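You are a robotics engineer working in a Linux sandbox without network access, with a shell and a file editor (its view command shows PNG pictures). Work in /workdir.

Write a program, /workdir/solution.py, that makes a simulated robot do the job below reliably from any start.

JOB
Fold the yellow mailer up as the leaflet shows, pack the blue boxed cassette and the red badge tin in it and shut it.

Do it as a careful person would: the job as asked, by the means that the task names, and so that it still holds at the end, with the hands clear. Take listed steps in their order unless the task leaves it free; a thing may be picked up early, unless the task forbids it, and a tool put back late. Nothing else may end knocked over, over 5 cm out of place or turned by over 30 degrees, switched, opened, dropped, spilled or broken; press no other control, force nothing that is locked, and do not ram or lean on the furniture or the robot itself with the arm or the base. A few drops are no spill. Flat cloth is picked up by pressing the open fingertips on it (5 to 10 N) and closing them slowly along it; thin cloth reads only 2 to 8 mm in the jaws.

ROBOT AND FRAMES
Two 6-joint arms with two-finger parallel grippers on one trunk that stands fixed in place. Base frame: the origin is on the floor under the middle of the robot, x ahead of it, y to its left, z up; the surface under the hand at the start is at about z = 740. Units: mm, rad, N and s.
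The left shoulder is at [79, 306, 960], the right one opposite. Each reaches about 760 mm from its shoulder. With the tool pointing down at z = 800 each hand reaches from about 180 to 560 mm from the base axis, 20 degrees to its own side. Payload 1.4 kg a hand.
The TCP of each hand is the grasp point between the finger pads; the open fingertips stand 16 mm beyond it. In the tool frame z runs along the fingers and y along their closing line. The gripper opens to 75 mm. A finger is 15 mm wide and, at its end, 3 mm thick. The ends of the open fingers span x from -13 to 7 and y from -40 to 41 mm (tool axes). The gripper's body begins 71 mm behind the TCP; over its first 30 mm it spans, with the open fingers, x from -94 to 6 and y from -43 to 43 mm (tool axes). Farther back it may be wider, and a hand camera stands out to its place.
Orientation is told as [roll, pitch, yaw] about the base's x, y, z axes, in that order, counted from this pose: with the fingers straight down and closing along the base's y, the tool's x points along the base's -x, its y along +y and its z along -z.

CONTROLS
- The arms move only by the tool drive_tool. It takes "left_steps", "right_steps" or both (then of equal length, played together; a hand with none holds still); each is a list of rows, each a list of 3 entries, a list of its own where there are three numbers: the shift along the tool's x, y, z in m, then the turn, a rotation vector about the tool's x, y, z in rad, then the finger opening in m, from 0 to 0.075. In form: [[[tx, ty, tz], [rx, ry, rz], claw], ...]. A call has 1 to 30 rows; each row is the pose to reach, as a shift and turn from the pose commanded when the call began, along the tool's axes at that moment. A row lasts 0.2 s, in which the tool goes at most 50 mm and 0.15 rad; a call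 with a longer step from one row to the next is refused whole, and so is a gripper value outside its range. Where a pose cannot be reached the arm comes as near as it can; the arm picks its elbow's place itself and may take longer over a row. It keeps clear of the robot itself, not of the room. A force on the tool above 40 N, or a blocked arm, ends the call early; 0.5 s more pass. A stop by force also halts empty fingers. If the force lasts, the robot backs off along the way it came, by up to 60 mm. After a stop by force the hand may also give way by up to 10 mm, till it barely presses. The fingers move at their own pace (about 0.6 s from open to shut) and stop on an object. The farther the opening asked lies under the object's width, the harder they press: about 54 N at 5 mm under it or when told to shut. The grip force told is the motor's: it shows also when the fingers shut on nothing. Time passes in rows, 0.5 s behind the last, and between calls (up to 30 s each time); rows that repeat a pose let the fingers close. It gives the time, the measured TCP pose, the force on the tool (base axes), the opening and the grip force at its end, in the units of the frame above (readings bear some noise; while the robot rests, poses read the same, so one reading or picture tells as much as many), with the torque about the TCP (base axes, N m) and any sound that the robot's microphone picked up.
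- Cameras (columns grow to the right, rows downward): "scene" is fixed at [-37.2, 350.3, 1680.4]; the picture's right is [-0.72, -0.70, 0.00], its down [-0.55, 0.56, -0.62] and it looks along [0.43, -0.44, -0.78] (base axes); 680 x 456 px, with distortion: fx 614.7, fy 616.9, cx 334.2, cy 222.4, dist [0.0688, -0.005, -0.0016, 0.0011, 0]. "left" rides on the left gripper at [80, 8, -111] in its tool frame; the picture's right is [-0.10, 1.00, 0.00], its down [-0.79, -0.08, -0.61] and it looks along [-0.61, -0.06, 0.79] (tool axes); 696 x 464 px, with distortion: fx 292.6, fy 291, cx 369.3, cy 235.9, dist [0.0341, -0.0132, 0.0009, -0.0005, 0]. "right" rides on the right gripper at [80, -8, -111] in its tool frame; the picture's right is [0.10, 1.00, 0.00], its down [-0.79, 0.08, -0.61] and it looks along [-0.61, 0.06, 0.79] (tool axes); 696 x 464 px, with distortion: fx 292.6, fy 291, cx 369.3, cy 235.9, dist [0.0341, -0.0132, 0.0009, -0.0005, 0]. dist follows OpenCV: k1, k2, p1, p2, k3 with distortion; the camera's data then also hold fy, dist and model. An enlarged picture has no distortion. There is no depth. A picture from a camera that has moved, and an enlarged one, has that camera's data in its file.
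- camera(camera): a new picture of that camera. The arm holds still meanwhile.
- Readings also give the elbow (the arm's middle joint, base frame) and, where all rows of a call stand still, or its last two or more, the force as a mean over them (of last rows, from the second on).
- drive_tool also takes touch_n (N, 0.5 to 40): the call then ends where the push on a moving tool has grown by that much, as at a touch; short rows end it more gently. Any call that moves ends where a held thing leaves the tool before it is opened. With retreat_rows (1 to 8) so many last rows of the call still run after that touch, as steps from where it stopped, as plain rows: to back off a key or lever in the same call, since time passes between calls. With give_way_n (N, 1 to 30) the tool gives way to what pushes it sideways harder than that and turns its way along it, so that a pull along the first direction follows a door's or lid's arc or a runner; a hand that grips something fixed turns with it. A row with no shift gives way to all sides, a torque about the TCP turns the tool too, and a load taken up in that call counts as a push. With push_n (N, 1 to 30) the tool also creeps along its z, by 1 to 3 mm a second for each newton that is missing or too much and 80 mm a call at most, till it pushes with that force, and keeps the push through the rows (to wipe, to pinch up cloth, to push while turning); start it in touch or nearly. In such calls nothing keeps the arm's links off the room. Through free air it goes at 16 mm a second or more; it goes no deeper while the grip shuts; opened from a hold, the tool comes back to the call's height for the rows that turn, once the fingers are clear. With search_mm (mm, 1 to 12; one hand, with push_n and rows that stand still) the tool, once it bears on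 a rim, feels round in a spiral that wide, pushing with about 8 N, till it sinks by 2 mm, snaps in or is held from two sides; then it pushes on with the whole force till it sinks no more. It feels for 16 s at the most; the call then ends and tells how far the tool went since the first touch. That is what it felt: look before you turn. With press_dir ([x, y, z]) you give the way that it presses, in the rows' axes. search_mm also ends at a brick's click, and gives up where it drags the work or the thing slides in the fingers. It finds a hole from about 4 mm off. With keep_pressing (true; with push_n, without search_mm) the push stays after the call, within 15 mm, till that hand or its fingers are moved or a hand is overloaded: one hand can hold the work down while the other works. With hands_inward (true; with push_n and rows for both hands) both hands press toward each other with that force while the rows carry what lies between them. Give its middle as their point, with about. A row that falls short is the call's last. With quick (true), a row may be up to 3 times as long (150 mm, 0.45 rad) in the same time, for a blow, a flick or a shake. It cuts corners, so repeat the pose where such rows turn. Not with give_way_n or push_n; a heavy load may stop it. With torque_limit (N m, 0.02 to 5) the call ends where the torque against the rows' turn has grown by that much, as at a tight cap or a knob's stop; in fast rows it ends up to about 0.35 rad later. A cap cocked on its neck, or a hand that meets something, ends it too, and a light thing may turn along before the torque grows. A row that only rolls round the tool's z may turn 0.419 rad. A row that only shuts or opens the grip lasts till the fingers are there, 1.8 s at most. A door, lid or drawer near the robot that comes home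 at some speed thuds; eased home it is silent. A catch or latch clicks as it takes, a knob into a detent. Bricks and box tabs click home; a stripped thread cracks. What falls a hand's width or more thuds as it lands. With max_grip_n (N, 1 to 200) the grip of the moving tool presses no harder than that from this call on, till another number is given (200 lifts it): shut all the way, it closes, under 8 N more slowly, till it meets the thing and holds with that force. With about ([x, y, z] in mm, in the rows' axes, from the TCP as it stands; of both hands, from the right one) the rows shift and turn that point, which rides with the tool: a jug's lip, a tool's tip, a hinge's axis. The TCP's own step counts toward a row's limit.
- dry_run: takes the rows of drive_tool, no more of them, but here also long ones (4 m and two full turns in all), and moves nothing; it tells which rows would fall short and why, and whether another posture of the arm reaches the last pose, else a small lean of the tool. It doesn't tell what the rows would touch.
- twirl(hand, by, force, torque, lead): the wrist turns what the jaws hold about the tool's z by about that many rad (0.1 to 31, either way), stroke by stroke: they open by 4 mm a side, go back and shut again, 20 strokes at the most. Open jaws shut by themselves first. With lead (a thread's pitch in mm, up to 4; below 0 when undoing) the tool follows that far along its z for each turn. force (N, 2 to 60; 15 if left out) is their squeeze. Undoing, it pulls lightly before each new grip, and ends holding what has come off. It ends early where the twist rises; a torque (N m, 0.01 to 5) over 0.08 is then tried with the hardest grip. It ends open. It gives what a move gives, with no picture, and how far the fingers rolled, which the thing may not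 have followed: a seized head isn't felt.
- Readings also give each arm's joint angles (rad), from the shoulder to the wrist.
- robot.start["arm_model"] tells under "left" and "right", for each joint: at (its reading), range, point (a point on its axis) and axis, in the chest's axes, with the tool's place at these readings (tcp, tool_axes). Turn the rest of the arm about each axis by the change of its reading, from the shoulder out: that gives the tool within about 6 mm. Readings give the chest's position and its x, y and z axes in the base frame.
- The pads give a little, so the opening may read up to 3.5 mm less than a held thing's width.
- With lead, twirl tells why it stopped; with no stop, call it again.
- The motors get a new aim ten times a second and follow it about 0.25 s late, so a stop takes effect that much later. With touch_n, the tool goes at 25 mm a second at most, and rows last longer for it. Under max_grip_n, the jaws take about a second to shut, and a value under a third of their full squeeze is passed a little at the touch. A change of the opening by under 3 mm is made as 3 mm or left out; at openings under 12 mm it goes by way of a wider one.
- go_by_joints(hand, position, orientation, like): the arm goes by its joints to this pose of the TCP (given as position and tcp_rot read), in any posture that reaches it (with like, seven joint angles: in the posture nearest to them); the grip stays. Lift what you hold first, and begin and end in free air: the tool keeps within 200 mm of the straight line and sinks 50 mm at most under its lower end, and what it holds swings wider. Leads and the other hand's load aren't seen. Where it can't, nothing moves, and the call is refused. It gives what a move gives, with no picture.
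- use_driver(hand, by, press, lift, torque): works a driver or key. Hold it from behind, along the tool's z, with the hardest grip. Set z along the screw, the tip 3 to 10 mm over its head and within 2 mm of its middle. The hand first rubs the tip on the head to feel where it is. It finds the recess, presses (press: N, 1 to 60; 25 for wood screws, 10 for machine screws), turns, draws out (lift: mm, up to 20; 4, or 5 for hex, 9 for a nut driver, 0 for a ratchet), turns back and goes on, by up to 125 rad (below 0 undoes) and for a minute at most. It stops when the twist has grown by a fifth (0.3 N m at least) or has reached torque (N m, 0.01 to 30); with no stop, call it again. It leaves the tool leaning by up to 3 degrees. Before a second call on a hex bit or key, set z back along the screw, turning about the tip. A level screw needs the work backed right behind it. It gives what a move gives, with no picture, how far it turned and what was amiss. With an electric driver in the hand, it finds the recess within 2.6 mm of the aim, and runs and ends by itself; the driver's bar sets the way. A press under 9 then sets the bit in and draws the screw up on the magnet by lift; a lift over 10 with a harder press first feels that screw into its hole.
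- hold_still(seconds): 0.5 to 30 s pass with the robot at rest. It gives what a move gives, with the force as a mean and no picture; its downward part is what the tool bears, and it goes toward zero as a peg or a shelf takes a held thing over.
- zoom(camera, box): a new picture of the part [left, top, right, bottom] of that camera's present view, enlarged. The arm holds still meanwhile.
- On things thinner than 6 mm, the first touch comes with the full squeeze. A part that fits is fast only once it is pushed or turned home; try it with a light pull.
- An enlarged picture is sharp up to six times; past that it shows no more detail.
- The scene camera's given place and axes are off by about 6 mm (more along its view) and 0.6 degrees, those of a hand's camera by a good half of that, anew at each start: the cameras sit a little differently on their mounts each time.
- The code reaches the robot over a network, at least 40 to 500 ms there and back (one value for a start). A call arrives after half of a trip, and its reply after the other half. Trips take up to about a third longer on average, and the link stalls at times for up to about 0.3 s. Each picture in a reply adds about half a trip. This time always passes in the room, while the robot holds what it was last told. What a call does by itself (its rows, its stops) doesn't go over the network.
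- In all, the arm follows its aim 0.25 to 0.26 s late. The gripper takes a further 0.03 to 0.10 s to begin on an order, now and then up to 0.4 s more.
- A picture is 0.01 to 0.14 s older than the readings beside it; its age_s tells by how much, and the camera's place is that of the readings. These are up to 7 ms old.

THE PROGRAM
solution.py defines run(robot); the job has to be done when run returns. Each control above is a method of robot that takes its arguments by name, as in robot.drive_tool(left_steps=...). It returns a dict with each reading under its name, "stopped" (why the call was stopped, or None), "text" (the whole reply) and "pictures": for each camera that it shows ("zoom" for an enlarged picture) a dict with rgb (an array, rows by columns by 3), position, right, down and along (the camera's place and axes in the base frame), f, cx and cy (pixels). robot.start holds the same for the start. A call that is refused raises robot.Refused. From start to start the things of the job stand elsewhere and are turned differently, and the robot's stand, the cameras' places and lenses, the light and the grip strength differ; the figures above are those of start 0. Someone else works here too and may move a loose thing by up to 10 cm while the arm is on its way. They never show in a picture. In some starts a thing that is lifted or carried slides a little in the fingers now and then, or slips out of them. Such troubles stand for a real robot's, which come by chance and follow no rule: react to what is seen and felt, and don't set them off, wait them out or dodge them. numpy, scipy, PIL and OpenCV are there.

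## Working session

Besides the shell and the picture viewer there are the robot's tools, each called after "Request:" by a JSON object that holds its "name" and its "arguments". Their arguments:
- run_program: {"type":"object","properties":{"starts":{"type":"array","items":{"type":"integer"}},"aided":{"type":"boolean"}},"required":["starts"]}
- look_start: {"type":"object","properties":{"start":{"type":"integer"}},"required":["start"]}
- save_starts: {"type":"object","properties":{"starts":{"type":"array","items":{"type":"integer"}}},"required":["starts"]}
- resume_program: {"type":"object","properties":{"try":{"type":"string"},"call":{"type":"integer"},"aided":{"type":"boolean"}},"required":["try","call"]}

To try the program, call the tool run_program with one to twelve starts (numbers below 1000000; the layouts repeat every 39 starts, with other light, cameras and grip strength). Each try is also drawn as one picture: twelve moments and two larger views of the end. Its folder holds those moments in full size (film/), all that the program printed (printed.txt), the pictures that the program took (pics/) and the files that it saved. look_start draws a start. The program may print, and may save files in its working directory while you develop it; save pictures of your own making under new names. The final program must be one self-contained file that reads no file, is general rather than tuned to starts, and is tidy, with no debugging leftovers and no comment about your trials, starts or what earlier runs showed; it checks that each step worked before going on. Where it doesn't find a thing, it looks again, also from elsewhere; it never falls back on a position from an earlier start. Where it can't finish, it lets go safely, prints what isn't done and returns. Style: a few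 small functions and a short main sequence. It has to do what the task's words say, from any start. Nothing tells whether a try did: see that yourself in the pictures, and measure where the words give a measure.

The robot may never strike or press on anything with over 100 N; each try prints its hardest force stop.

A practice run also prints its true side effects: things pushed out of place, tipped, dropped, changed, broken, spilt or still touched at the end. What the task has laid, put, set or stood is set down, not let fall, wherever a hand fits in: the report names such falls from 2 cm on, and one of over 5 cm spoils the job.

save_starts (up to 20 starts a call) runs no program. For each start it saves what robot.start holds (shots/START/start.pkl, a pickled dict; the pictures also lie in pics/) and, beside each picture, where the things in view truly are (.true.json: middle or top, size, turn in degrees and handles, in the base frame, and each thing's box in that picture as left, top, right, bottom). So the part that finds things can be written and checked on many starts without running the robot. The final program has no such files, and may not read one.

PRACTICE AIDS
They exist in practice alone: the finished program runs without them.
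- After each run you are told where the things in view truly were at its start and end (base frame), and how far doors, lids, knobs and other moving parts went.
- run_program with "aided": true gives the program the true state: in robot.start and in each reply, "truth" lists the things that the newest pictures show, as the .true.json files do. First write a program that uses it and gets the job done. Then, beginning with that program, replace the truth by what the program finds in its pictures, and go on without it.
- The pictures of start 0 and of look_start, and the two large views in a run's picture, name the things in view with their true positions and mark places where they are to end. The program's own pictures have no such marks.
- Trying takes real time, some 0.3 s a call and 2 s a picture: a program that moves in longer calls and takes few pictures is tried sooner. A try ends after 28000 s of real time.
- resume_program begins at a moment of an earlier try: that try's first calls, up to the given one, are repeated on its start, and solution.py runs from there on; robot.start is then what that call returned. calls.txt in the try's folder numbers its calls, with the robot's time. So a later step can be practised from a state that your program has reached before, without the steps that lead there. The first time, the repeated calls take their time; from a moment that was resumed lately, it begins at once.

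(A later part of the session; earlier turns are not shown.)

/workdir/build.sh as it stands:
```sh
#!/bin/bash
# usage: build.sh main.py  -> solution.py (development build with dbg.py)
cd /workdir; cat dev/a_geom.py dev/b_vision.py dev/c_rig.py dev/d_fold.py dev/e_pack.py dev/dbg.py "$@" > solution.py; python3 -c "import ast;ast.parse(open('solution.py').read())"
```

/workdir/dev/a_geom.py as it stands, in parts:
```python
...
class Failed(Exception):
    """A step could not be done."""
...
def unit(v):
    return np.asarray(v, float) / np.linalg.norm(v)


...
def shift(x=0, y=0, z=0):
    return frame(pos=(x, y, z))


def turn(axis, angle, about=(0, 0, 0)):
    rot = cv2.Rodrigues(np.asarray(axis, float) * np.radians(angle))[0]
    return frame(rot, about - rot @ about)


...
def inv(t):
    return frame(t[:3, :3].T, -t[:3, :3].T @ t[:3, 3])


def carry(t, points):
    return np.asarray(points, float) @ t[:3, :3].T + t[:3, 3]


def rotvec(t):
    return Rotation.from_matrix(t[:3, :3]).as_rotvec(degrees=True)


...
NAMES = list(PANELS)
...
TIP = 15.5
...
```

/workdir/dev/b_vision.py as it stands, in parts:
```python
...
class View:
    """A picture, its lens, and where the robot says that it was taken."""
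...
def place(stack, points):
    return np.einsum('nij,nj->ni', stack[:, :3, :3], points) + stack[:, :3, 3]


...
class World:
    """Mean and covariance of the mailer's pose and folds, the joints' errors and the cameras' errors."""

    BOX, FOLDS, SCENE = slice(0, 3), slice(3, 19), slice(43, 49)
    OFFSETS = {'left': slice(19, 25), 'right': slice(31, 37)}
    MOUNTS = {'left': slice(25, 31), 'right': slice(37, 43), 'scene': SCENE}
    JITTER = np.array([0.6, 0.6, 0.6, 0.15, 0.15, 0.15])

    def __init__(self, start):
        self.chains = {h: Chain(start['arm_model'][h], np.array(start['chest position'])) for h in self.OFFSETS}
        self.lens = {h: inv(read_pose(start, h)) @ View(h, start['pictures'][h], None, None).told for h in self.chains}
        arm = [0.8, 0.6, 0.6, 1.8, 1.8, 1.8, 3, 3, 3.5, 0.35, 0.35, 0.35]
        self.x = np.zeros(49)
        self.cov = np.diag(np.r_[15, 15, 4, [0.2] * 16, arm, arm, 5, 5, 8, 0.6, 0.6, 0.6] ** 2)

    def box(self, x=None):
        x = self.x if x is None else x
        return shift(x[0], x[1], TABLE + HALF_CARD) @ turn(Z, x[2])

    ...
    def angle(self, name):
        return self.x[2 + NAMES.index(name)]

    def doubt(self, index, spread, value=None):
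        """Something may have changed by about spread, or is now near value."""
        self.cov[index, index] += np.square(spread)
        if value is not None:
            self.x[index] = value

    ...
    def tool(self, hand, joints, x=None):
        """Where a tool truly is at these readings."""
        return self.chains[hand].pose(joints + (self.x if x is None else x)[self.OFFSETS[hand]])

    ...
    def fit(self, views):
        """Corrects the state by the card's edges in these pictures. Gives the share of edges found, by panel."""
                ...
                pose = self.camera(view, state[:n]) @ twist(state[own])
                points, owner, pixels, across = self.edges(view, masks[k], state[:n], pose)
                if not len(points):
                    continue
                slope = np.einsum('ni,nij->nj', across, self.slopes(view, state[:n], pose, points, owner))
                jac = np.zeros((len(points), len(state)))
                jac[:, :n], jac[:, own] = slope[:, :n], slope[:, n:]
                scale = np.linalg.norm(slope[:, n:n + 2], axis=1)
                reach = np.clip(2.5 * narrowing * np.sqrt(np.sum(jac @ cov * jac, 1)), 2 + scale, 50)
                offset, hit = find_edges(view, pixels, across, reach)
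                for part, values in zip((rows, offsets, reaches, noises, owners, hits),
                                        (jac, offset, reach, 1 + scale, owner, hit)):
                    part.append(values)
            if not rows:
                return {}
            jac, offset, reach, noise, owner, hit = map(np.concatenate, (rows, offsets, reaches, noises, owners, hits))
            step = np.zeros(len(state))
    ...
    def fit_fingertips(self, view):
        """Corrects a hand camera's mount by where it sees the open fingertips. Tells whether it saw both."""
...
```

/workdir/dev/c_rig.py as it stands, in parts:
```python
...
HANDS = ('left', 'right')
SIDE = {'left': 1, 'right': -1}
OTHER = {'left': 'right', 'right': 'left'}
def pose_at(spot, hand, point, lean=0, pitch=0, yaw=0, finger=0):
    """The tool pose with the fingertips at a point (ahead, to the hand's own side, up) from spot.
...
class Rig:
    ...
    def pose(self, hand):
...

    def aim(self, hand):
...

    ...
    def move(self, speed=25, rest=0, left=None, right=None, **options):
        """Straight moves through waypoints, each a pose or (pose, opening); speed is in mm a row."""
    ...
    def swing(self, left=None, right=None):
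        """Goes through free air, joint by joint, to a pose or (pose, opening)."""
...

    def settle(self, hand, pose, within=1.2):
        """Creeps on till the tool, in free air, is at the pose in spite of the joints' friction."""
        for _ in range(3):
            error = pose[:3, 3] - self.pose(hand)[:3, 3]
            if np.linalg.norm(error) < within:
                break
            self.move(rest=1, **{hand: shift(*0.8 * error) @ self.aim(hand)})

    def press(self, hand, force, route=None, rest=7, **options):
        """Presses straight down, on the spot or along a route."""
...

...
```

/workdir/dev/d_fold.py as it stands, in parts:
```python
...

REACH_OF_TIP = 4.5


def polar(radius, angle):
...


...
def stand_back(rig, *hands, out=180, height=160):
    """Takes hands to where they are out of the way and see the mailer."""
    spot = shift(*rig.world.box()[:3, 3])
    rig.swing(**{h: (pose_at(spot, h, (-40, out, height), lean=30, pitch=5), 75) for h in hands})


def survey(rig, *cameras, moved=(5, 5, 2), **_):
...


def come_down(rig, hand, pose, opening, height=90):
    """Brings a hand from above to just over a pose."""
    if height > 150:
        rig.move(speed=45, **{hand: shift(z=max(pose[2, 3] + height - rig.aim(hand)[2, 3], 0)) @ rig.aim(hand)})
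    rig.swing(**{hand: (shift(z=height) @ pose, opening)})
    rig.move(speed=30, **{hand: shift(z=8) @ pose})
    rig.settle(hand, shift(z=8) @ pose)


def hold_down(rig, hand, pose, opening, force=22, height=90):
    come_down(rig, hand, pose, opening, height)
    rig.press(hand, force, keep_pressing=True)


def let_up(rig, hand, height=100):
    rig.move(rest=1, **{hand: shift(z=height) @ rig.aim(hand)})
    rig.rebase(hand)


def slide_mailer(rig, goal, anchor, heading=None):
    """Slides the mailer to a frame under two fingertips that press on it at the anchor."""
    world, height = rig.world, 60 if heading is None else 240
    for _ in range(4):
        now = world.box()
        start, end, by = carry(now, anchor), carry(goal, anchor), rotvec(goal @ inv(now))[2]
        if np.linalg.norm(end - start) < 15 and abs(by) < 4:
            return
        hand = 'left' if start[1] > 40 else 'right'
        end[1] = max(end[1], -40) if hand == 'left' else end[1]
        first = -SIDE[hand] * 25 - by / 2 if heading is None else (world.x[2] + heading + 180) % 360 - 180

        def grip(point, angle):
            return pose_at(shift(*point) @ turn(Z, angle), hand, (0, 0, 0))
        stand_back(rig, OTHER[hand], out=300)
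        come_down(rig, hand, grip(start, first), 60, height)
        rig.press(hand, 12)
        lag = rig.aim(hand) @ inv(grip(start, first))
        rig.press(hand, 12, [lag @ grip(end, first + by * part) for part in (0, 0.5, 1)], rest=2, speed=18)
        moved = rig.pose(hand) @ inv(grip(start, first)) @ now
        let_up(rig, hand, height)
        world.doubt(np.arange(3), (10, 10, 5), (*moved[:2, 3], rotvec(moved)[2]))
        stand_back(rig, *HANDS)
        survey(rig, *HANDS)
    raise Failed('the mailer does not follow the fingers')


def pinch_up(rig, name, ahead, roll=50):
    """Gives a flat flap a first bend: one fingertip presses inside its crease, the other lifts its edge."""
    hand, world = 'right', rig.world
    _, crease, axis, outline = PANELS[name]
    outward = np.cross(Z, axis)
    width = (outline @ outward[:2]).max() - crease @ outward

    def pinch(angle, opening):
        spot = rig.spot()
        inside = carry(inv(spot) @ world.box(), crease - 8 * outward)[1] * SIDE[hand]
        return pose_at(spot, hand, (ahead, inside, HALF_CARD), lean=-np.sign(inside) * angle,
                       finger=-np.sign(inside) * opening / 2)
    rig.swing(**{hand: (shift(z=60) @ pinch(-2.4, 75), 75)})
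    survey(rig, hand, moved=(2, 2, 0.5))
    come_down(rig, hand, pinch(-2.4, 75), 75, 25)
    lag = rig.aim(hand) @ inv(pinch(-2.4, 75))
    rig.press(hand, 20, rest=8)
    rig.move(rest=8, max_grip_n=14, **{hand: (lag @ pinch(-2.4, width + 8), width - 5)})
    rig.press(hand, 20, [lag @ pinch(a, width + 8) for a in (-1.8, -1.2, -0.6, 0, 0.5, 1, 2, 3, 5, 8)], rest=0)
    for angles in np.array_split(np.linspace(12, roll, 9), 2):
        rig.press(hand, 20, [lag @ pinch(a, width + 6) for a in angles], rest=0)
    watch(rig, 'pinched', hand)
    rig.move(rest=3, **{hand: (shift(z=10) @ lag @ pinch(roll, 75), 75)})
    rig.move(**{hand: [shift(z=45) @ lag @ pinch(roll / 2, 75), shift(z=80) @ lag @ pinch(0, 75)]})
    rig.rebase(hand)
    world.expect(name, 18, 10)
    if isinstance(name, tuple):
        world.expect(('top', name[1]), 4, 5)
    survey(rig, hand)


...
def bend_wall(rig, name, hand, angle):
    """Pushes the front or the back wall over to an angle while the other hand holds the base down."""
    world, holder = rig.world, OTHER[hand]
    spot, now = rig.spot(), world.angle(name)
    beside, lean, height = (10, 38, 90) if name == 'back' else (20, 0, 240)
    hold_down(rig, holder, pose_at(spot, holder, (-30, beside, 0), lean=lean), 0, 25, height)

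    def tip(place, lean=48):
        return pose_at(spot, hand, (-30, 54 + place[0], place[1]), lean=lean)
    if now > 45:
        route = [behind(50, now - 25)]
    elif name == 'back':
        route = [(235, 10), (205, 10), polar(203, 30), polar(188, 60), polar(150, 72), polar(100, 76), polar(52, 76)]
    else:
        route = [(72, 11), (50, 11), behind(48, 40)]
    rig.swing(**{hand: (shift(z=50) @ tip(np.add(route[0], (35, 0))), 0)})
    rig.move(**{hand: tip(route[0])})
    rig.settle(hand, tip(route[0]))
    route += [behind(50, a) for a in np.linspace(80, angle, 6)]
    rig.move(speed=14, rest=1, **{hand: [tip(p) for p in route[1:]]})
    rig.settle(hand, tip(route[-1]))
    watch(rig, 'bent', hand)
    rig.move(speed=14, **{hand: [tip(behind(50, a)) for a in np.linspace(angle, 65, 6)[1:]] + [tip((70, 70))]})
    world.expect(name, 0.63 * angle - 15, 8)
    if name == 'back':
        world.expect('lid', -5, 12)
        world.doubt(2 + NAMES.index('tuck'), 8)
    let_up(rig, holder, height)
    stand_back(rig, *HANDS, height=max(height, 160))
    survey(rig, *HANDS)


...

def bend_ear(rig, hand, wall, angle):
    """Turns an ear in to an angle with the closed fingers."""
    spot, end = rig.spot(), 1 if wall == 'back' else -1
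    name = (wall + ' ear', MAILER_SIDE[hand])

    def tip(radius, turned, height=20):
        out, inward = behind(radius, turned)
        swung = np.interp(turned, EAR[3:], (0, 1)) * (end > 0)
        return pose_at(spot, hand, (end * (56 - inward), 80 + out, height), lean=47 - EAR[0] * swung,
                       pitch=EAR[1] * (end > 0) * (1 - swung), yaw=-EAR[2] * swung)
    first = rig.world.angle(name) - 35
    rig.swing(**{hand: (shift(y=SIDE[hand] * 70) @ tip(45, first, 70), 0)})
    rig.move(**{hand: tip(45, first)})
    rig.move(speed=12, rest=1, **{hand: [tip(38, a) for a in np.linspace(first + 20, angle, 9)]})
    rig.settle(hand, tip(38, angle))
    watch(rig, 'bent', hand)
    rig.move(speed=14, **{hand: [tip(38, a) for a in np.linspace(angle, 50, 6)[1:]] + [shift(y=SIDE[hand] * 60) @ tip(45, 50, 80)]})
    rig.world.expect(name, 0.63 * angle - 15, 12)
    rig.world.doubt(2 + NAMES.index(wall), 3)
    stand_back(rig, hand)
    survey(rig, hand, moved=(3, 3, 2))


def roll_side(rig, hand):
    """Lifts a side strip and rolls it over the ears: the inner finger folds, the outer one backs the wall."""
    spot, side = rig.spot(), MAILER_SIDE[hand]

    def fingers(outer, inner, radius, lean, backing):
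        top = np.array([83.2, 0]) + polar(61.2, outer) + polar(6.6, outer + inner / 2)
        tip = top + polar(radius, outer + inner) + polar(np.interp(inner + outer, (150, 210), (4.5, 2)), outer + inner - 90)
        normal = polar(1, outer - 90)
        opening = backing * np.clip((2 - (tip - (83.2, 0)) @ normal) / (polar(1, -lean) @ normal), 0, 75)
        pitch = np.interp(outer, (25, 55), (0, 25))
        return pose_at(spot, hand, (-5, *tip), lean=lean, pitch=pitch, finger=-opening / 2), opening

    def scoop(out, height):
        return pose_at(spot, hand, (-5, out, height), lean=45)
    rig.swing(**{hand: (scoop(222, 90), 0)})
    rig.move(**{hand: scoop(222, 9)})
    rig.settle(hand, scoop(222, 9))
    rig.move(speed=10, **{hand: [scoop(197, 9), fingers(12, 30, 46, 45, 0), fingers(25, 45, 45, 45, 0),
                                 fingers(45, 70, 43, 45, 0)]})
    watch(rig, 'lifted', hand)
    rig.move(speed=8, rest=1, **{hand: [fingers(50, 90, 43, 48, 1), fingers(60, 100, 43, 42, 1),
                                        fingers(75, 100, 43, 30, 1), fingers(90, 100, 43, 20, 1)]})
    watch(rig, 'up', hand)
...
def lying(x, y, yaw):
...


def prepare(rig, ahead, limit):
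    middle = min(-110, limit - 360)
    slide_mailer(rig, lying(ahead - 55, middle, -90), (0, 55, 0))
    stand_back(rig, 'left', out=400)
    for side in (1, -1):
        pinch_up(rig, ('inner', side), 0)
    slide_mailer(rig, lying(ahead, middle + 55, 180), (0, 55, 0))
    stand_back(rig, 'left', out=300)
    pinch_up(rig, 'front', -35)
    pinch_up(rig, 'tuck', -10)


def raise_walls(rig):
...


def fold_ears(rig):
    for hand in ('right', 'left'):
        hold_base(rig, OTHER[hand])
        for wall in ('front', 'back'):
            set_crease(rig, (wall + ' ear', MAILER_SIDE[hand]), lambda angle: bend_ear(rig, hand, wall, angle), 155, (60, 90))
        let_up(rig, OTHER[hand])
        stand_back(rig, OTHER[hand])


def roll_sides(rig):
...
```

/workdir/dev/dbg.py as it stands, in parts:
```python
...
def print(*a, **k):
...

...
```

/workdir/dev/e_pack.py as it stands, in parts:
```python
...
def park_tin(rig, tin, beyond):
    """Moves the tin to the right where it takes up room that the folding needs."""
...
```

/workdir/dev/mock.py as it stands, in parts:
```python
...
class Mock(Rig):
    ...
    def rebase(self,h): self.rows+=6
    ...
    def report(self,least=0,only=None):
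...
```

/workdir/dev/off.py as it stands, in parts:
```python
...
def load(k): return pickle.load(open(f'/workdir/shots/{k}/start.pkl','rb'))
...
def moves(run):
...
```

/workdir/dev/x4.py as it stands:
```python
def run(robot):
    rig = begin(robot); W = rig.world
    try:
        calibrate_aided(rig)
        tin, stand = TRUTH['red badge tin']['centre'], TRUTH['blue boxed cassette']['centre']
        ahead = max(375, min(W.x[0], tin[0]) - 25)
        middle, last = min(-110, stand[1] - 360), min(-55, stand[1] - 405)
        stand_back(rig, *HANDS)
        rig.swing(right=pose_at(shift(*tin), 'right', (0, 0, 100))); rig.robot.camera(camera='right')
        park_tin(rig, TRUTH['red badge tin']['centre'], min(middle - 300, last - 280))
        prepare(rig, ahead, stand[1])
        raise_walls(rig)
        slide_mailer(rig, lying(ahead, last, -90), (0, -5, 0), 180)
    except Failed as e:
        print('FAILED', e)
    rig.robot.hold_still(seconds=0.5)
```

Request:
{"name": "run_program", "arguments": {"starts": [13], "aided": true}}

```text
start 13: the program ran to its end; ended at 110 s after 71 calls; force stops 0; side effects: none; picture: runs/018_start13/film.png
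truly, at the start (base frame, mm): yellow mailer middle [407.0, 22.0, 741.0], turned -157.0 degrees; blue boxed cassette middle [438.0, 248.0, 783.0], turned -88.0 degrees; yellow mailer inside top [409.0, 19.0, 743.0], turned -157.0 degrees; red badge tin middle [407.0, -373.0, 749.0], turned -175.0 degrees; yellow mailer right back ear middle [344.0, -95.0, 741.0], turned to 0.0 degrees (shut 90.0, open 0.0); yellow mailer right lid wing middle [386.0, -169.0, 741.0], turned to 0.0 degrees (shut 90.0, open 0.0); yellow mailer right wall top middle [271.0, -35.0, 741.0], turned to 0.0 degrees (shut 90.0, open 0.0); yellow mailer right inner wall middle [240.0, -48.0, 741.0], turned to 0.0 degrees (shut 90.0, open 0.0); yellow mailer right outer wall middle [302.0, -22.0, 741.0], turned to -0.0 degrees (shut 90.0, open 0.0); yellow mailer back wall middle [440.0, -56.0, 741.0], turned to -0.0 degrees (shut 90.0, open 0.0); yellow mailer lid middle [473.0, -132.0, 741.0], turned to -0.0 degrees (shut 90.0, open 0.0); order slip middle [520.0, 730.0, 880.0], its own corners [[415.0, 804.0, 880.0], [415.0, 656.0, 880.0], [625.0, 656.0, 880.0], [625.0, 804.0, 880.0]], 99% lying open; yellow mailer right front ear middle [279.0, 58.0, 741.0], turned to -0.0 degrees (shut 90.0, open 0.0); yellow mailer tuck flap middle [504.0, -205.0, 741.0], turned to -0.0 degrees (shut 90.0, open 0.0); yellow mailer front wall middle [374.0, 100.0, 741.0], turned to 0.0 degrees (shut 90.0, open 0.0); cassette stand middle [438.0, 248.0, 750.0], turned -88.0 degrees
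truly, at the end (base frame, mm): yellow mailer middle [386.0, -44.0, 742.0], turned -156.0 degrees; blue boxed cassette middle [438.0, 248.0, 783.0], turned -88.0 degrees; yellow mailer inside top [388.0, -47.0, 743.0], turned -156.0 degrees; red badge tin middle [406.0, -439.0, 749.0], turned -177.0 degrees; yellow mailer front wall middle [352.0, 33.0, 742.0], turned to 0.0 degrees (shut 90.0, open 0.0); yellow mailer right front ear middle [258.0, -10.0, 742.0], turned to 0.0 degrees (shut 90.0, open 0.0); yellow mailer right lid wing middle [369.0, -235.0, 742.0], turned to 0.1 degrees (shut 90.0, open 0.0); yellow mailer right back ear middle [326.0, -162.0, 742.0], turned to 0.1 degrees (shut 90.0, open 0.0); yellow mailer left front ear middle [447.0, 75.0, 742.0], turned to 0.0 degrees (shut 90.0, open 0.0); yellow mailer right outer wall middle [282.0, -90.0, 742.0], turned to 0.0 degrees (shut 90.0, open 0.0); yellow mailer right wall top middle [252.0, -104.0, 742.0], turned to -0.0 degrees (shut 90.0, open 0.0); yellow mailer right inner wall middle [221.0, -118.0, 742.0], turned to 0.0 degrees (shut 90.0, open 0.0); yellow mailer lid middle [455.0, -196.0, 742.0], turned to 0.0 degrees (shut 90.0, open 0.0); yellow mailer tuck flap middle [488.0, -268.0, 742.0], turned to 0.0 degrees (shut 90.0, open 0.0); yellow mailer left outer wall middle [490.0, 3.0, 742.0], turned to 0.0 degrees (shut 90.0, open 0.0); cassette stand middle [438.0, 248.0, 750.0], turned -88.0 degrees
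truly, parts that move: yellow mailer right back ear turns from 90 (shut) to 0 (open) degrees: 0 at the start, 0 to 0.1 on the way, 0.1 at the end; yellow mailer right lid wing turns from 90 (shut) to 0 (open) degrees: 0 at the start, 0 to 0.1 on the way, 0.1 at the end; yellow mailer right wall top turns from 90 (shut) to 0 (open) degrees: 0 at the start, 0 to 0 on the way, -0 at the end; yellow mailer right inner wall turns from 90 (shut) to 0 (open) degrees: 0 at the start, 0 to 0 on the way, 0 at the end; yellow mailer right outer wall turns from 90 (shut) to 0 (open) degrees: -0 at the start, -0 to -0 on the way, 0 at the end; yellow mailer back wall turns from 90 (shut) to 0 (open) degrees: -0 at the start, -0 to -0 on the way, -0 at the end; yellow mailer lid turns from 90 (shut) to 0 (open) degrees: -0 at the start, -0 to -0 on the way, 0 at the end; yellow mailer right front ear turns from 90 (shut) to 0 (open) degrees: -0 at the start, -0 to -0 on the way, 0 at the end
```

```bash
cd /workdir; cat runs/018_start13/log.txt; tail -n 50 runs/018_start13/calls.txt | cut -c1-110 | head -30
```

```text
[False, True] [535 590] [ 403.7   23.6 -154.3]
[True, True] [440 605] [ 405.7   26.3 -156.1]
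[False, True] [104 312] [ 405.9   26.7 -156.2]
[-1.6 -0.2  0.1  1.5 -2.3 -2.   2.6  1.   4.7  0.3  0.2  0. ] [-0.7 -0.2  0.5 -1.  -2.1  2.5 -0.9 -1.7  0.4 -0.1  0.2  0.1]
[33] fit4 lr found [ 23 819] box [ 332.3 -107.7  -96.8] err [-53.7 -71.7  60.2] tilt 0 OVERRIDE
[46] fit5 lr found [ 20 808] box [ 330.6 -115.2  -96.5] err [-55.4 -75.2  59.5] tilt 0 OVERRIDE
[57] fit6 lr found [ 20 811] box [ 335.  -110.9  -98.5] err [-51.  -67.9  57.5] tilt 0 OVERRIDE
[70] fit7 lr found [ 25 811] box [ 330.3 -115.6 -102.8] err [-55.7 -71.6  53.2] tilt 0 OVERRIDE
FAILED the mailer does not follow the fingers
22 33.3 s drive_tool
23 34.4 s drive_tool
24 35.4 s drive_tool
25 36.5 s drive_tool
26 37.6 s drive_tool
27 40.0 s drive_tool
28 44.3 s drive_tool
29 45.8 s drive_tool
30 46.6 s go_by_joints
31 49.2 s drive_tool
32 49.4 s camera
33 49.7 s camera
34 52.0 s drive_tool
35 54.5 s drive_tool
36 55.5 s drive_tool
37 56.6 s drive_tool
38 57.7 s drive_tool
39 58.8 s drive_tool
40 61.0 s drive_tool
41 64.7 s drive_tool
42 66.2 s drive_tool
43 67.1 s go_by_joints
44 69.6 s drive_tool
45 69.8 s camera
46 70.0 s camera
47 72.2 s drive_tool
48 74.5 s drive_tool
49 75.6 s drive_tool
50 76.7 s drive_tool
51 79.0 s drive_tool
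```

View /workdir/runs/018_start13/film.png

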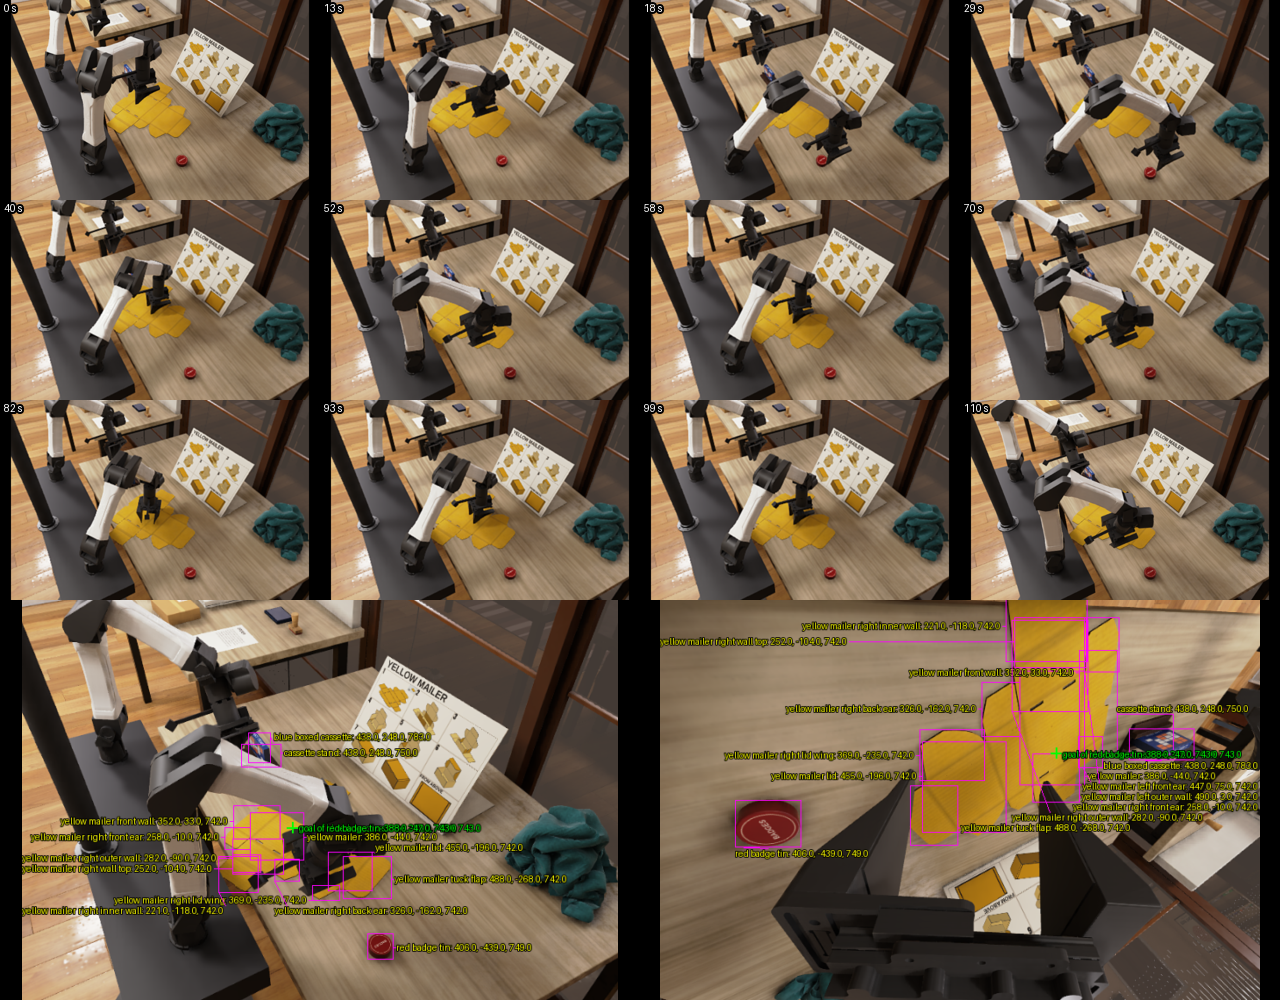

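```bash
cd /workdir && cat >> dev/off.py <<'E'
def states(run):
    out={}
    with open(f'/workdir/runs/{run}/states.pkl','rb') as f:
        while True:
            try: n,w,r=pickle.load(f); out[n]=(w,r)
            except EOFError: return out
def world(run,n):
    W=World(pickle.load(open(f'/workdir/runs/{run}/start.pkl','rb'))); W.__dict__.update(states(run)[n][0]); return W
def show(run,calls,hand=None,local=False):
    for m in moves(run):
        if m['n'] in calls:
            W=world(run,m['n']-1)
            B=inv(W.box()@turn(Z,-90*np.round(W.x[2]/90))) if local else shift(z=-740)
            for h in ([hand] if hand else m['moved']):
                P=B@W.tool(h,m['joints'][h]); A=B@W.tool(h,m['command'][h]); g=m['raw'][h+'_finger_gap']/2
                print(m['n'],h[0],'tips',carry(P,[(1.5,-g,TIP),(1.5,g,TIP)]).ravel(),'aim-pose',carry(A,(0,0,TIP))-carry(P,(0,0,TIP)),rotvec(A@inv(P)),'F',np.array(m['raw'][h+'_ft_force']),'T',(np.array(m['raw'][h+'_ft_torque'])*100).round(),m['out'] or '')
E
python3 - <<'E'
exec(open('/workdir/dev/off.py').read())
show('018_start13',[26,27,28,39,40,41,51,52,53])
E
python3 montage.py /tmp/m.png 2 0.55 runs/018_start13/fit00[1-4].jpg
```

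```text
26 r tips [423.5 -54.1   7.1 431.8   4.9   7. ] aim-pose [2.3 0.1 3.7] [ 0.  -0.5 -0.1] F [ 1.9  1.6 -3.7] T [ 7.  1. -2.] 
27 r tips [423.6 -53.3   2.  431.9   5.7   2.2] aim-pose [ 2.2 -0.7  8.6] [-0.3 -0.6 -0.1] F [ 4.4  2.6 15.1] T [-29.   6.   5.] 
28 r tips [ 398.4 -117.3    2.8  349.2  -84.5    5.9] aim-pose [  9.  -11.9   6.4] [-2.8 -1.8  1.9] F [-0.8  6.3 13. ] T [ -1. -25.  -7.] 
39 r tips [ 403.1 -115.9    7.7  411.4  -56.7    7.7] aim-pose [ 1.7 -0.4  2.6] [-0.1 -0.4 -0.5] F [ 0.8  0.1 -3. ] T [ 4. -1.  4.] 
40 r tips [ 402.9 -116.8    1.9  411.3  -57.6    2. ] aim-pose [1.8 0.5 8.4] [-0.1 -0.4 -0.4] F [-1.1  0.3 14.2] T [-18.  -3.   6.] 
41 r tips [ 402.1 -120.2    2.8  352.4  -87.7    5. ] aim-pose [ 5.  -8.1  6.4] [-1.9 -1.2  1.7] F [-2.3  5.3 12.6] T [ -4. -29.  -8.] 
51 r tips [ 404.7 -119.6    1.9  412.8  -60.3    2. ] aim-pose [2.5 0.6 3.8] [-0.2 -0.9 -0.2] F [-0.1  0.6 13.7] T [-16.  -6.   5.] 
52 r tips [ 403.5 -120.1    2.7  354.1  -87.2    4.7] aim-pose [ 4.8 -7.4  2. ] [-1.7 -1.2  1.8] F [-1.8  4.9 14.4] T [-10. -32.  -3.] 
53 r tips [ 407.5 -126.2   55.   357.   -94.1   55.5] aim-pose [ 1.5 -1.  10.4] [-0.3 -0.4  0.5] F [ 0.4  0.1 -4.5] T [ 5. -3. -5.] 
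```

View /tmp/m.png

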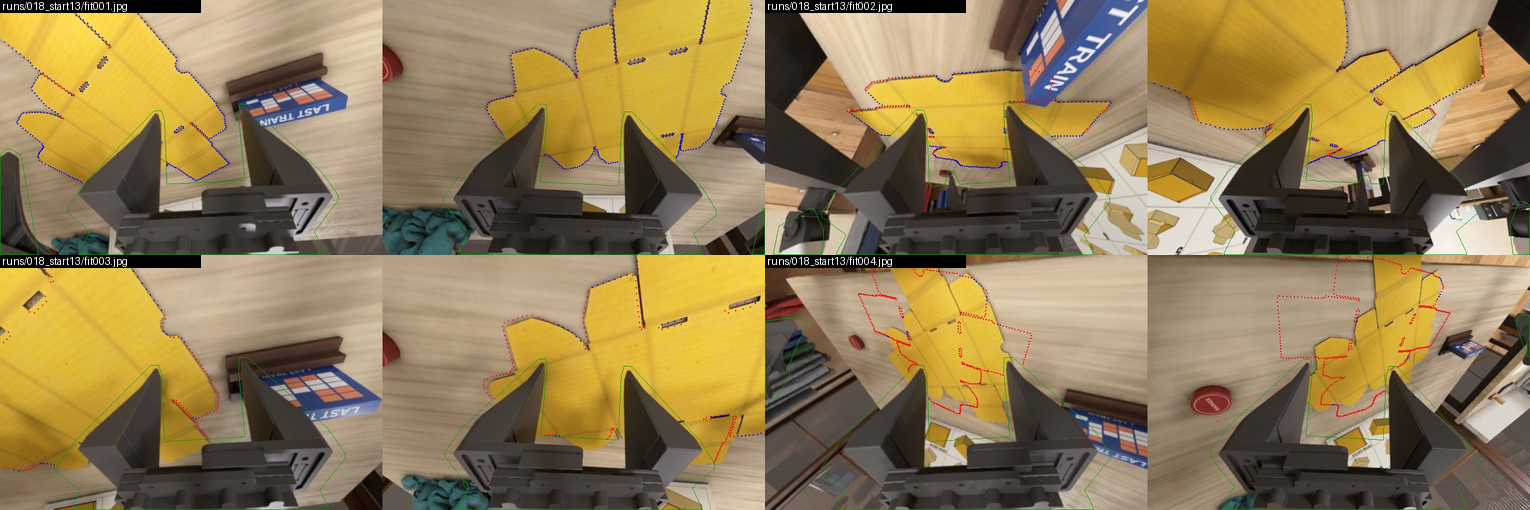

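```bash
cd /workdir && cat >> dev/off.py <<'E'
def fitdata(run,k):
    d,args,x,truth=pickle.load(open(f'/workdir/runs/{run}/fit{k:03d}.pkl','rb'))
    W=World(pickle.load(open(f'/workdir/runs/{run}/start.pkl','rb'))); ch=W.chains; W.__dict__.update(d); W.chains=ch
    return W,[View(*a) for a in args],truth
E
cat > /tmp/c.py <<'E'
exec(open('/workdir/dev/off.py').read())
import copy
run='018_start13'
for J in (1,2,4):
    World.JITTER=J*np.array([0.6,0.6,0.6,0.15,0.15,0.15])
    W=None
    for k in (1,2,3):
        W0,vs,T=fitdata(run,k)
        if W is None: W=W0
        else: [W.fit_fingertips(v) for v in vs]
        o=W.fit(vs); print(J,k,np.sum(list(o.values()),0),W.x[:3],W.x[19:31],W.x[31:43])
for k in (1,2,3):
    W0,vs,T=fitdata(run,k)
    for v in vs: print(k,v.camera,v.joints[v.camera], v.args[1].get('age_s'))
E
python3 /tmp/c.py
```

```text
1 1 [535 590] [ 403.7   23.6 -154.3] [-1.1  0.1  0.2  1.5 -2.   0.7  1.9  0.  -0.3  0.1 -0.  -0.1] [-0.9 -0.1  0.1 -0.7 -2.1  0.6 -0.8 -1.8  1.3  0.   0.1 -0.1]
1 2 [440 605] [ 405.7   26.3 -156.1] [-1.5 -0.3  0.2  1.4 -2.2 -1.7  2.6  1.   4.3  0.3  0.2  0. ] [-0.6 -0.1  0.5 -1.1 -2.1  2.3 -0.7 -1.6 -0.3 -0.1  0.2  0.1]
1 3 [104 312] [ 405.9   26.7 -156.2] [-1.6 -0.2  0.1  1.5 -2.3 -2.   2.6  1.   4.7  0.3  0.2  0. ] [-0.7 -0.2  0.5 -1.  -2.1  2.5 -0.9 -1.7  0.4 -0.1  0.2  0.1]
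2 1 [535 590] [ 403.6   23.5 -154.3] [-1.   0.1  0.2  1.5 -2.   0.7  1.8  0.  -0.3  0.1 -0.  -0.1] [-0.9 -0.1  0.1 -0.7 -2.1  0.7 -0.8 -1.8  1.3  0.   0.1 -0.1]
2 2 [474 605] [ 405.1   25.7 -155.9] [-1.3 -0.2 -0.   1.7 -2.1 -1.5  2.7  0.6  4.4  0.1  0.2 -0. ] [-0.7  0.1  0.3 -0.8 -2.1  1.9 -0.6 -1.8 -0.3 -0.2  0.1  0.1]
2 3 [266 297] [ 405.4   26.5 -155.8] [-1.6 -0.2 -0.   1.8 -2.1 -1.5  2.5  0.9  4.6  0.2  0.2 -0. ] [-0.8  0.1  0.3 -0.9 -2.2  2.3 -0.6 -1.5  0.3 -0.   0.1  0.1]
4 1 [534 590] [ 403.4   23.2 -154.4] [-0.8  0.1  0.1  1.4 -1.8  0.6  1.5  0.1 -0.3  0.  -0.  -0.1] [-0.8 -0.1  0.  -0.6 -1.9  0.7 -0.8 -1.7  1.3  0.   0.1 -0.1]
4 2 [475 606] [ 404.6   24.3 -155.5] [-1.  -0.2 -0.   1.7 -1.9 -0.9  2.9  0.3  4.5  0.   0.1 -0.1] [-0.8  0.1  0.2 -0.6 -2.1  1.3 -0.5 -1.7 -0.2 -0.1  0.1  0.1]
4 3 [282 301] [ 404.6   25.1 -155.5] [-1.2 -0.2 -0.   1.8 -1.9 -0.8  2.8  0.5  4.6  0.1  0.2 -0.1] [-0.9  0.1  0.2 -0.6 -2.1  1.9 -0.6 -1.7  0.3 -0.1  0.1  0.1]Traceback (most recent call last):
  File "/tmp/c.py", line 14, in <module>
    for v in vs: print(k,v.camera,v.joints[v.camera], v.args[1].get('age_s'))
                                                      ^^^^^^
AttributeError: 'View' object has no attribute 'args'
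```

```bash
cd /workdir && python3 - <<'E'
s=open('dev/b_vision.py').read()
s=s.replace("JITTER = np.array([0.6, 0.6, 0.6, 0.15, 0.15, 0.15])","JITTER = np.array([1.0, 1.0, 1.0, 0.3, 0.3, 0.3])").replace("reach = np.clip(2.5 * narrowing","reach = np.clip(3 * narrowing")
open('dev/b_vision.py','w').write(s)
s=open('dev/d_fold.py').read()
a=s.index('def slide_mailer'); b=s.index('def pinch_up')
s=s[:a]+'''def follow(rig, move):
    """Takes note of a move of the mailer and looks where it has got to."""
    box = move @ rig.world.box()
    rig.world.doubt(np.arange(3), (10, 10, 5), (*box[:2, 3], rotvec(box)[2]))
    stand_back(rig, *HANDS)
    survey(rig, *HANDS)


def slide_blank(rig, goal):
    """Slides and turns the flat blank under the fingertips of both hands."""
    for _ in range(5):
        now = rig.world.box()
        start, end = carry(now, BLANK_MIDDLE), carry(goal, BLANK_MIDDLE)
        by = np.clip(rotvec(goal @ inv(now))[2], -95, 95)
        if np.linalg.norm(end - start) < 20 and abs(by) < 5:
            return
        points = {h: carry(now, (0, 30, 0)) + carry(turn(Z, -by / 2), 95 * s * Y) for h, s in SIDE.items()}
        moves = [np.eye(4)] + [turn(Z, angle, end) @ shift(*end - start) for angle in np.linspace(0, by, 7)]
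        routes = {h: [pose_at(shift(*carry(m, p)), h, (0, 0, 0), lean=22) for m in moves] for h, p in points.items()}
        rig.swing(**{h: (shift(z=80) @ route[0], 0) for h, route in routes.items()})
        rig.move(**{h: shift(z=5) @ route[0] for h, route in routes.items()})
        for hand in HANDS:
            rig.press(hand, 9)
        rig.move(speed=20, rest=1, **{h: [shift(z=5) @ pose for pose in route] for h, route in routes.items()})
        for hand in HANDS:
            rig.settle(hand, routes[hand][-1], within=4, axes=(1, 1, 0))
        let_up(rig, *HANDS)
        follow(rig, moves[-1])
    raise Failed('the blank does not follow the fingers')


def turn_box(rig, goal):
    """Takes the mailer by its upright front wall to a new place."""
    now, tilt = rig.world.box(), 90 - rig.world.angle('front')
    out, height = polar(42, 90 - tilt)
    grip = pose_at(now @ turn(Z, 180), 'right', (-35, -54 - out, height), lean=-tilt)
    come_down(rig, 'right', grip, 40, 200)
    rig.move(rest=6, max_grip_n=30, right=(grip, 0))
    by, middle = rotvec(goal @ inv(now))[2], now[:3, 3]
    moves = [shift(*(goal[:3, 3] - middle) * part + 2 * Z) @ turn(Z, by * part, middle) for part in np.linspace(0, 1, 7)]
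    rig.move(speed=15, rest=1, right=[m @ grip for m in moves] + [goal @ inv(now) @ grip])
    rig.move(rest=3, right=(rig.aim('right'), 40))
    rig.move(right=shift(-20, 0, 80) @ rig.aim('right'))
    rig.world.doubt(2 + NAMES.index('front'), 2)
    follow(rig, goal @ inv(now))


'''+s[b:]
s=s.replace('''def let_up(rig, hand, height=100):
    rig.move(rest=1, **{hand: shift(z=height) @ rig.aim(hand)})
    rig.rebase(hand)
''','''def let_up(rig, *hands, height=100):
    rig.move(speed=35, rest=1, **{h: shift(z=height) @ rig.aim(h) for h in hands})
    for hand in hands:
        rig.rebase(hand)
''').replace("let_up(rig, holder, height)","let_up(rig, holder, height=height)")
s=s.replace("slide_mailer(rig, lying(ahead - 55, middle, -90), (0, 55, 0))","slide_blank(rig, lying(ahead - 55, middle, -90))").replace("slide_mailer(rig, lying(ahead, middle + 55, 180), (0, 55, 0))","slide_blank(rig, lying(ahead, middle + 55, 180))")
s=s.replace("REACH_OF_TIP = 4.5\n","REACH_OF_TIP = 4.5\nBLANK_MIDDLE = (0, 55, 0)\n")
open('dev/d_fold.py','w').write(s)
s=open('dev/c_rig.py').read()
s=s.replace("def settle(self, hand, pose, within=1.2):","def settle(self, hand, pose, within=1.5, axes=(1, 1, 1)):").replace("error = pose[:3, 3] - self.pose(hand)[:3, 3]","error = (pose[:3, 3] - self.pose(hand)[:3, 3]) * axes").replace("shift(*0.8 * error)","shift(*np.clip(0.8 * error, -12, 12))")
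open('dev/c_rig.py','w').write(s)
s=open('dev/x4.py').read()
s=s.replace("slide_mailer(rig, lying(ahead, last, -90), (0, -5, 0), 180)","turn_box(rig, lying(ahead, last, -90))")
open('dev/x4.py','w').write(s)
E
cat > /tmp/t1.py <<'E'
exec(open('/workdir/dev/mock.py').read())
import sys
L={0:((363,-133,-58),(447,196),(370,-445)),1:((380,-99,-87),(346,243),(313,-359)),7:((464,51,-108),(552,429),(472,-216)),6:((462,-41,-73),(520,282),(484,-416)),13:((407,22,-157),(438,248),(407,-373)),17:((438,22,37),(420,410),(420,-220)),12:((349,81,-126),(390,349),(408,-276))}
for k in map(int,sys.argv[1:]):
    box,stand,tin=L[k]
    r=Mock(load(k),box,stand); print('=====',k)
    ahead = max(375, min(box[0], tin[0]) - 25); middle, last = min(-110, stand[1] - 360), min(-55, stand[1] - 405)
    try:
        stand_back(r,*HANDS); park_tin(r,tin,min(middle - 300, last - 280))
        prepare(r,ahead,stand[1]); raise_walls(r)
        turn_box(r,lying(ahead,last,-90))
        fold_ears(r); roll_sides(r)
    except Failed as e: print('FAILED',e)
    for w in list(r.found):
        if w.startswith(('bend_ear','roll_side','turn_box')): r.found[w]={a:b for a,b in r.found[w].items() if not any(t in a for t in ('ear','inner','wing','lid','front','back'))}
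    r.report(4)
E
python3 /tmp/t1.py 13 0 7
```

```text
===== 13
FAILED the right hand cannot reach [ 353.  -77. 1005.]
bend_wall:148<raise_walls:262 l:wrist/cassette=-10
come_down:33<hold_down:39 r:J5=-0
come_down:34<hold_down:39 r:J5=-7
bend_wall:144<raise_walls:262 l:body/cassette=-3
bend_wall:145<raise_walls:262 l:body/cassette=2 l:wrist/cassette=-2
time 195.0 pics 14
===== 0
FAILED the right hand cannot reach [341. -48. 999.]
bend_wall:144<raise_walls:262 r:J5=-4 l:body/cassette=-3
come_down:33<hold_down:39 r:J5=-4
bend_wall:145<raise_walls:262 l:body/cassette=2
let_up:44<bend_wall:156 r:J5=-2
stand_back:21<bend_wall:157 r:J5=-3
time 199.5 pics 16
===== 7
FAILED the right hand cannot reach [385.  71. 817.]
time 60.400000000000006 pics 4
```

```bash
cd /workdir && python3 - <<'E'
s=open('dev/d_fold.py').read()
a=s.index('def come_down'); b=s.index('def hold_down')
s=s[:a]+'''def raised(hand, pose, height):
    """A pose above another. The higher it is, the more it leans toward the shoulder: the wrist needs that."""
    tip = carry(pose, (0, 0, TIP))
    axis = unit(np.cross(Z, (60, 300 * SIDE[hand], 0) - tip))
    return shift(z=height) @ turn(axis, 0.14 * height, tip) @ pose


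def come_down(rig, hand, pose, opening, height=90):
    """Brings a hand from above to just over a pose."""
    rig.swing(**{hand: (raised(hand, pose, height), opening)})
    rig.move(speed=30, **{hand: shift(z=8) @ pose})
    rig.settle(hand, shift(z=8) @ pose)


'''+s[b:]
s=s.replace("{h: shift(z=height) @ rig.aim(h) for h in hands}","{h: raised(h, rig.aim(h), height) for h in hands}")
s=s.replace("rig.swing(**{hand: (shift(z=60) @ pinch(-2.4, 75), 75)})","rig.swing(**{hand: (raised(hand, pinch(-2.4, 75), 60), 75)})").replace("shift(z=80) @ lag @ pinch(0, 75)]","raised(hand, lag @ pinch(0, 75), 80)]")
s=s.replace("rig.move(right=shift(-20, 0, 80) @ rig.aim('right'))","rig.move(right=raised('right', rig.aim('right'), 100))")
s=s.replace("limit - 360","limit - 375")
s=s.replace("    beside, lean, height = (10, 38, 90) if name == 'back' else (20, 0, 240)\n","    beside, lean, height = (10, 38, 90) if name == 'back' else (20, 0, 240)\n    stand_back(rig, holder, height=max(height, 160))\n")
s=s.replace("    come_down(rig, 'right', grip, 40, 200)","    stand_back(rig, 'left', out=350)\n    come_down(rig, 'right', grip, 40, 200)")
s=s.replace("(-40, out, height), lean=30, pitch=5)","(-40, out, height), lean=30, pitch=height / 4 - 35)")
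open('dev/d_fold.py','w').write(s)
E
sed -i 's/stand\[1\] - 360/stand[1] - 375/' /tmp/t1.py dev/x4.py; python3 /tmp/t1.py 13 0 7
```

```text
===== 13
come_down:39<hold_down:44 r:body/tuck=6
bend_wall:152<raise_walls:269 l:body/cassette=-8
let_up:49<bend_wall:163 r:body/tuck=5
turn_box:95 r:wrist/tuck=24
turn_box:96 r:wrist/tuck=24
turn_box:97 r:finger/tuck=11 r:body/tuck=20 r:wrist/tuck=16
stand_back:21<roll_sides:286 l:finger/tuck=7 r:finger/tuck=7
time 376.5 pics 24
===== 0
bend_wall:151<raise_walls:269 r:J5=-1
bend_wall:152<raise_walls:269 r:J5=-6 l:body/cassette=-8
turn_box:95 r:wrist/tuck=24
turn_box:96 r:wrist/tuck=24
turn_box:97 r:finger/tuck=11 r:body/tuck=19 r:wrist/tuck=16
roll_side:227<roll_sides:284 r:J5=-0
roll_side:228<roll_sides:284 r:J5=-4
stand_back:21<roll_sides:286 l:finger/tuck=8 r:finger/tuck=8
time 374.3 pics 24
===== 7
bend_wall:151<raise_walls:269 r:J5=-7
come_down:39<hold_down:44 r:body/tuck=4
turn_box:95 r:stalk/tuck=5
turn_box:96 r:stalk/tuck=5
stand_back:21<roll_sides:286 l:finger/tuck=5 r:finger/tuck=4
time 375.90000000000003 pics 24
```

```bash
cd /workdir && python3 - <<'E'
s=open('dev/d_fold.py').read()
s=s.replace("rig.swing(**{hand: (shift(z=50) @ tip(np.add(route[0], (35, 0))), 0)})","rig.swing(**{hand: (raised(hand, tip(np.add(route[0], (20, 0))), 60), 0)})")
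s=s.replace("rig.swing(**{hand: (scoop(222, 90), 0)})","rig.swing(**{hand: (raised(hand, scoop(222, 9), 80), 0)})")
s=s.replace("return pose_at(spot, hand, (-5, out, height), lean=45)","return pose_at(spot, hand, (-5, out, height), lean=45, pitch=8)").replace("np.interp(outer, (25, 55), (0, 25))","np.interp(outer, (25, 55), (8, 25))")
s=s.replace('''def bend_ear(''','''def release_base(rig, hand):
    let_up(rig, hand, height=110)
    rig.move(speed=40, **{hand: shift(y=130 * SIDE[hand]) @ rig.aim(hand)})
    stand_back(rig, hand)


def bend_ear(''').replace('''        let_up(rig, OTHER[hand])
        stand_back(rig, OTHER[hand])
''','''        release_base(rig, OTHER[hand])
''')
open('dev/d_fold.py','w').write(s)
E
python3 /tmp/t1.py 0 6 | grep -v turn_box; ./build.sh dev/x_common.py dev/x4.py
```

```text
===== 0
release_base:192<fold_ears:283 r:J7=-3
roll_side:234<roll_sides:289 l:body/cassette=-8
release_base:192<roll_sides:290 r:J7=-3
time 382.70000000000005 pics 24
===== 6
FAILED the left hand cannot reach [504. -11. 794.]
stand_back:21 r:J5=-6
time 79.80000000000001 pics 6
```

Request:
{"name": "run_program", "arguments": {"starts": [13], "aided": true}}

```text
start 13: the program ran to its end; ended at 265 s after 185 calls; force stops 0; side effects: none; picture: runs/019_start13/film.png
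truly, at the start (base frame, mm): yellow mailer middle [407.0, 22.0, 741.0], turned -157.0 degrees; blue boxed cassette middle [438.0, 248.0, 783.0], turned -88.0 degrees; yellow mailer inside top [409.0, 19.0, 743.0], turned -157.0 degrees; red badge tin middle [407.0, -373.0, 749.0], turned -175.0 degrees; yellow mailer right back ear middle [344.0, -95.0, 741.0], turned to 0.0 degrees (shut 90.0, open 0.0); yellow mailer right lid wing middle [386.0, -169.0, 741.0], turned to 0.0 degrees (shut 90.0, open 0.0); yellow mailer right wall top middle [271.0, -35.0, 741.0], turned to 0.0 degrees (shut 90.0, open 0.0); yellow mailer right inner wall middle [240.0, -48.0, 741.0], turned to 0.0 degrees (shut 90.0, open 0.0); yellow mailer right outer wall middle [302.0, -22.0, 741.0], turned to -0.0 degrees (shut 90.0, open 0.0); yellow mailer back wall middle [440.0, -56.0, 741.0], turned to -0.0 degrees (shut 90.0, open 0.0); yellow mailer lid middle [473.0, -132.0, 741.0], turned to -0.0 degrees (shut 90.0, open 0.0); order slip middle [520.0, 730.0, 880.0], its own corners [[415.0, 804.0, 880.0], [415.0, 656.0, 880.0], [625.0, 656.0, 880.0], [625.0, 804.0, 880.0]], 99% lying open; yellow mailer right front ear middle [279.0, 58.0, 741.0], turned to -0.0 degrees (shut 90.0, open 0.0); yellow mailer tuck flap middle [504.0, -205.0, 741.0], turned to -0.0 degrees (shut 90.0, open 0.0); yellow mailer front wall middle [374.0, 100.0, 741.0], turned to 0.0 degrees (shut 90.0, open 0.0); cassette stand middle [438.0, 248.0, 750.0], turned -88.0 degrees
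truly, at the end (base frame, mm): yellow mailer middle [365.0, -73.0, 742.0], turned -172.0 degrees; blue boxed cassette middle [438.0, 249.0, 783.0], turned -89.0 degrees; yellow mailer inside top [366.0, -77.0, 743.0], turned -172.0 degrees; red badge tin middle [407.0, -436.0, 749.0], turned -175.0 degrees; yellow mailer right lid wing middle [294.0, -252.0, 742.0], turned to 0.1 degrees (shut 90.0, open 0.0); yellow mailer lid middle [388.0, -239.0, 742.0], turned to 0.0 degrees (shut 90.0, open 0.0); yellow mailer tuck flap middle [398.0, -318.0, 742.0], turned to 0.0 degrees (shut 90.0, open 0.0); yellow mailer front wall middle [354.0, 10.0, 742.0], turned to 0.0 degrees (shut 90.0, open 0.0); yellow mailer back wall middle [377.0, -157.0, 742.0], turned to -0.0 degrees (shut 90.0, open 0.0); yellow mailer right back ear middle [274.0, -169.0, 742.0], turned to 0.1 degrees (shut 90.0, open 0.0); yellow mailer left front ear middle [457.0, 23.0, 742.0], turned to 0.0 degrees (shut 90.0, open 0.0); yellow mailer right front ear middle [252.0, -5.0, 742.0], turned to 0.0 degrees (shut 90.0, open 0.0); yellow mailer left lid wing middle [481.0, -227.0, 742.0], turned to 0.1 degrees (shut 90.0, open 0.0); cassette stand middle [438.0, 248.0, 750.0], turned -88.0 degrees; yellow mailer left back ear middle [479.0, -142.0, 742.0], turned to 0.1 degrees (shut 90.0, open 0.0); yellow mailer right outer wall middle [252.0, -88.0, 742.0], turned to 0.1 degrees (shut 90.0, open 0.0)
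truly, parts that move: yellow mailer right back ear turns from 90 (shut) to 0 (open) degrees: 0 at the start, 0 to 0.1 on the way, 0.1 at the end; yellow mailer right lid wing turns from 90 (shut) to 0 (open) degrees: 0 at the start, 0 to 0.1 on the way, 0.1 at the end; yellow mailer right wall top turns from 90 (shut) to 0 (open) degrees: 0 at the start, -0.7 to 5.2 on the way, -0.6 at the end; yellow mailer right inner wall turns from 90 (shut) to 0 (open) degrees: 0 at the start, 0 to 53.2 on the way, 23.6 at the end; yellow mailer right outer wall turns from 90 (shut) to 0 (open) degrees: -0 at the start, -0.3 to 0.1 on the way, 0.1 at the end; yellow mailer back wall turns from 90 (shut) to 0 (open) degrees: -0 at the start, -0 to -0 on the way, -0 at the end; yellow mailer lid turns from 90 (shut) to 0 (open) degrees: -0 at the start, -0 to -0 on the way, 0 at the end; yellow mailer right front ear turns from 90 (shut) to 0 (open) degrees: -0 at the start, -0 to -0 on the way, 0 at the end
```

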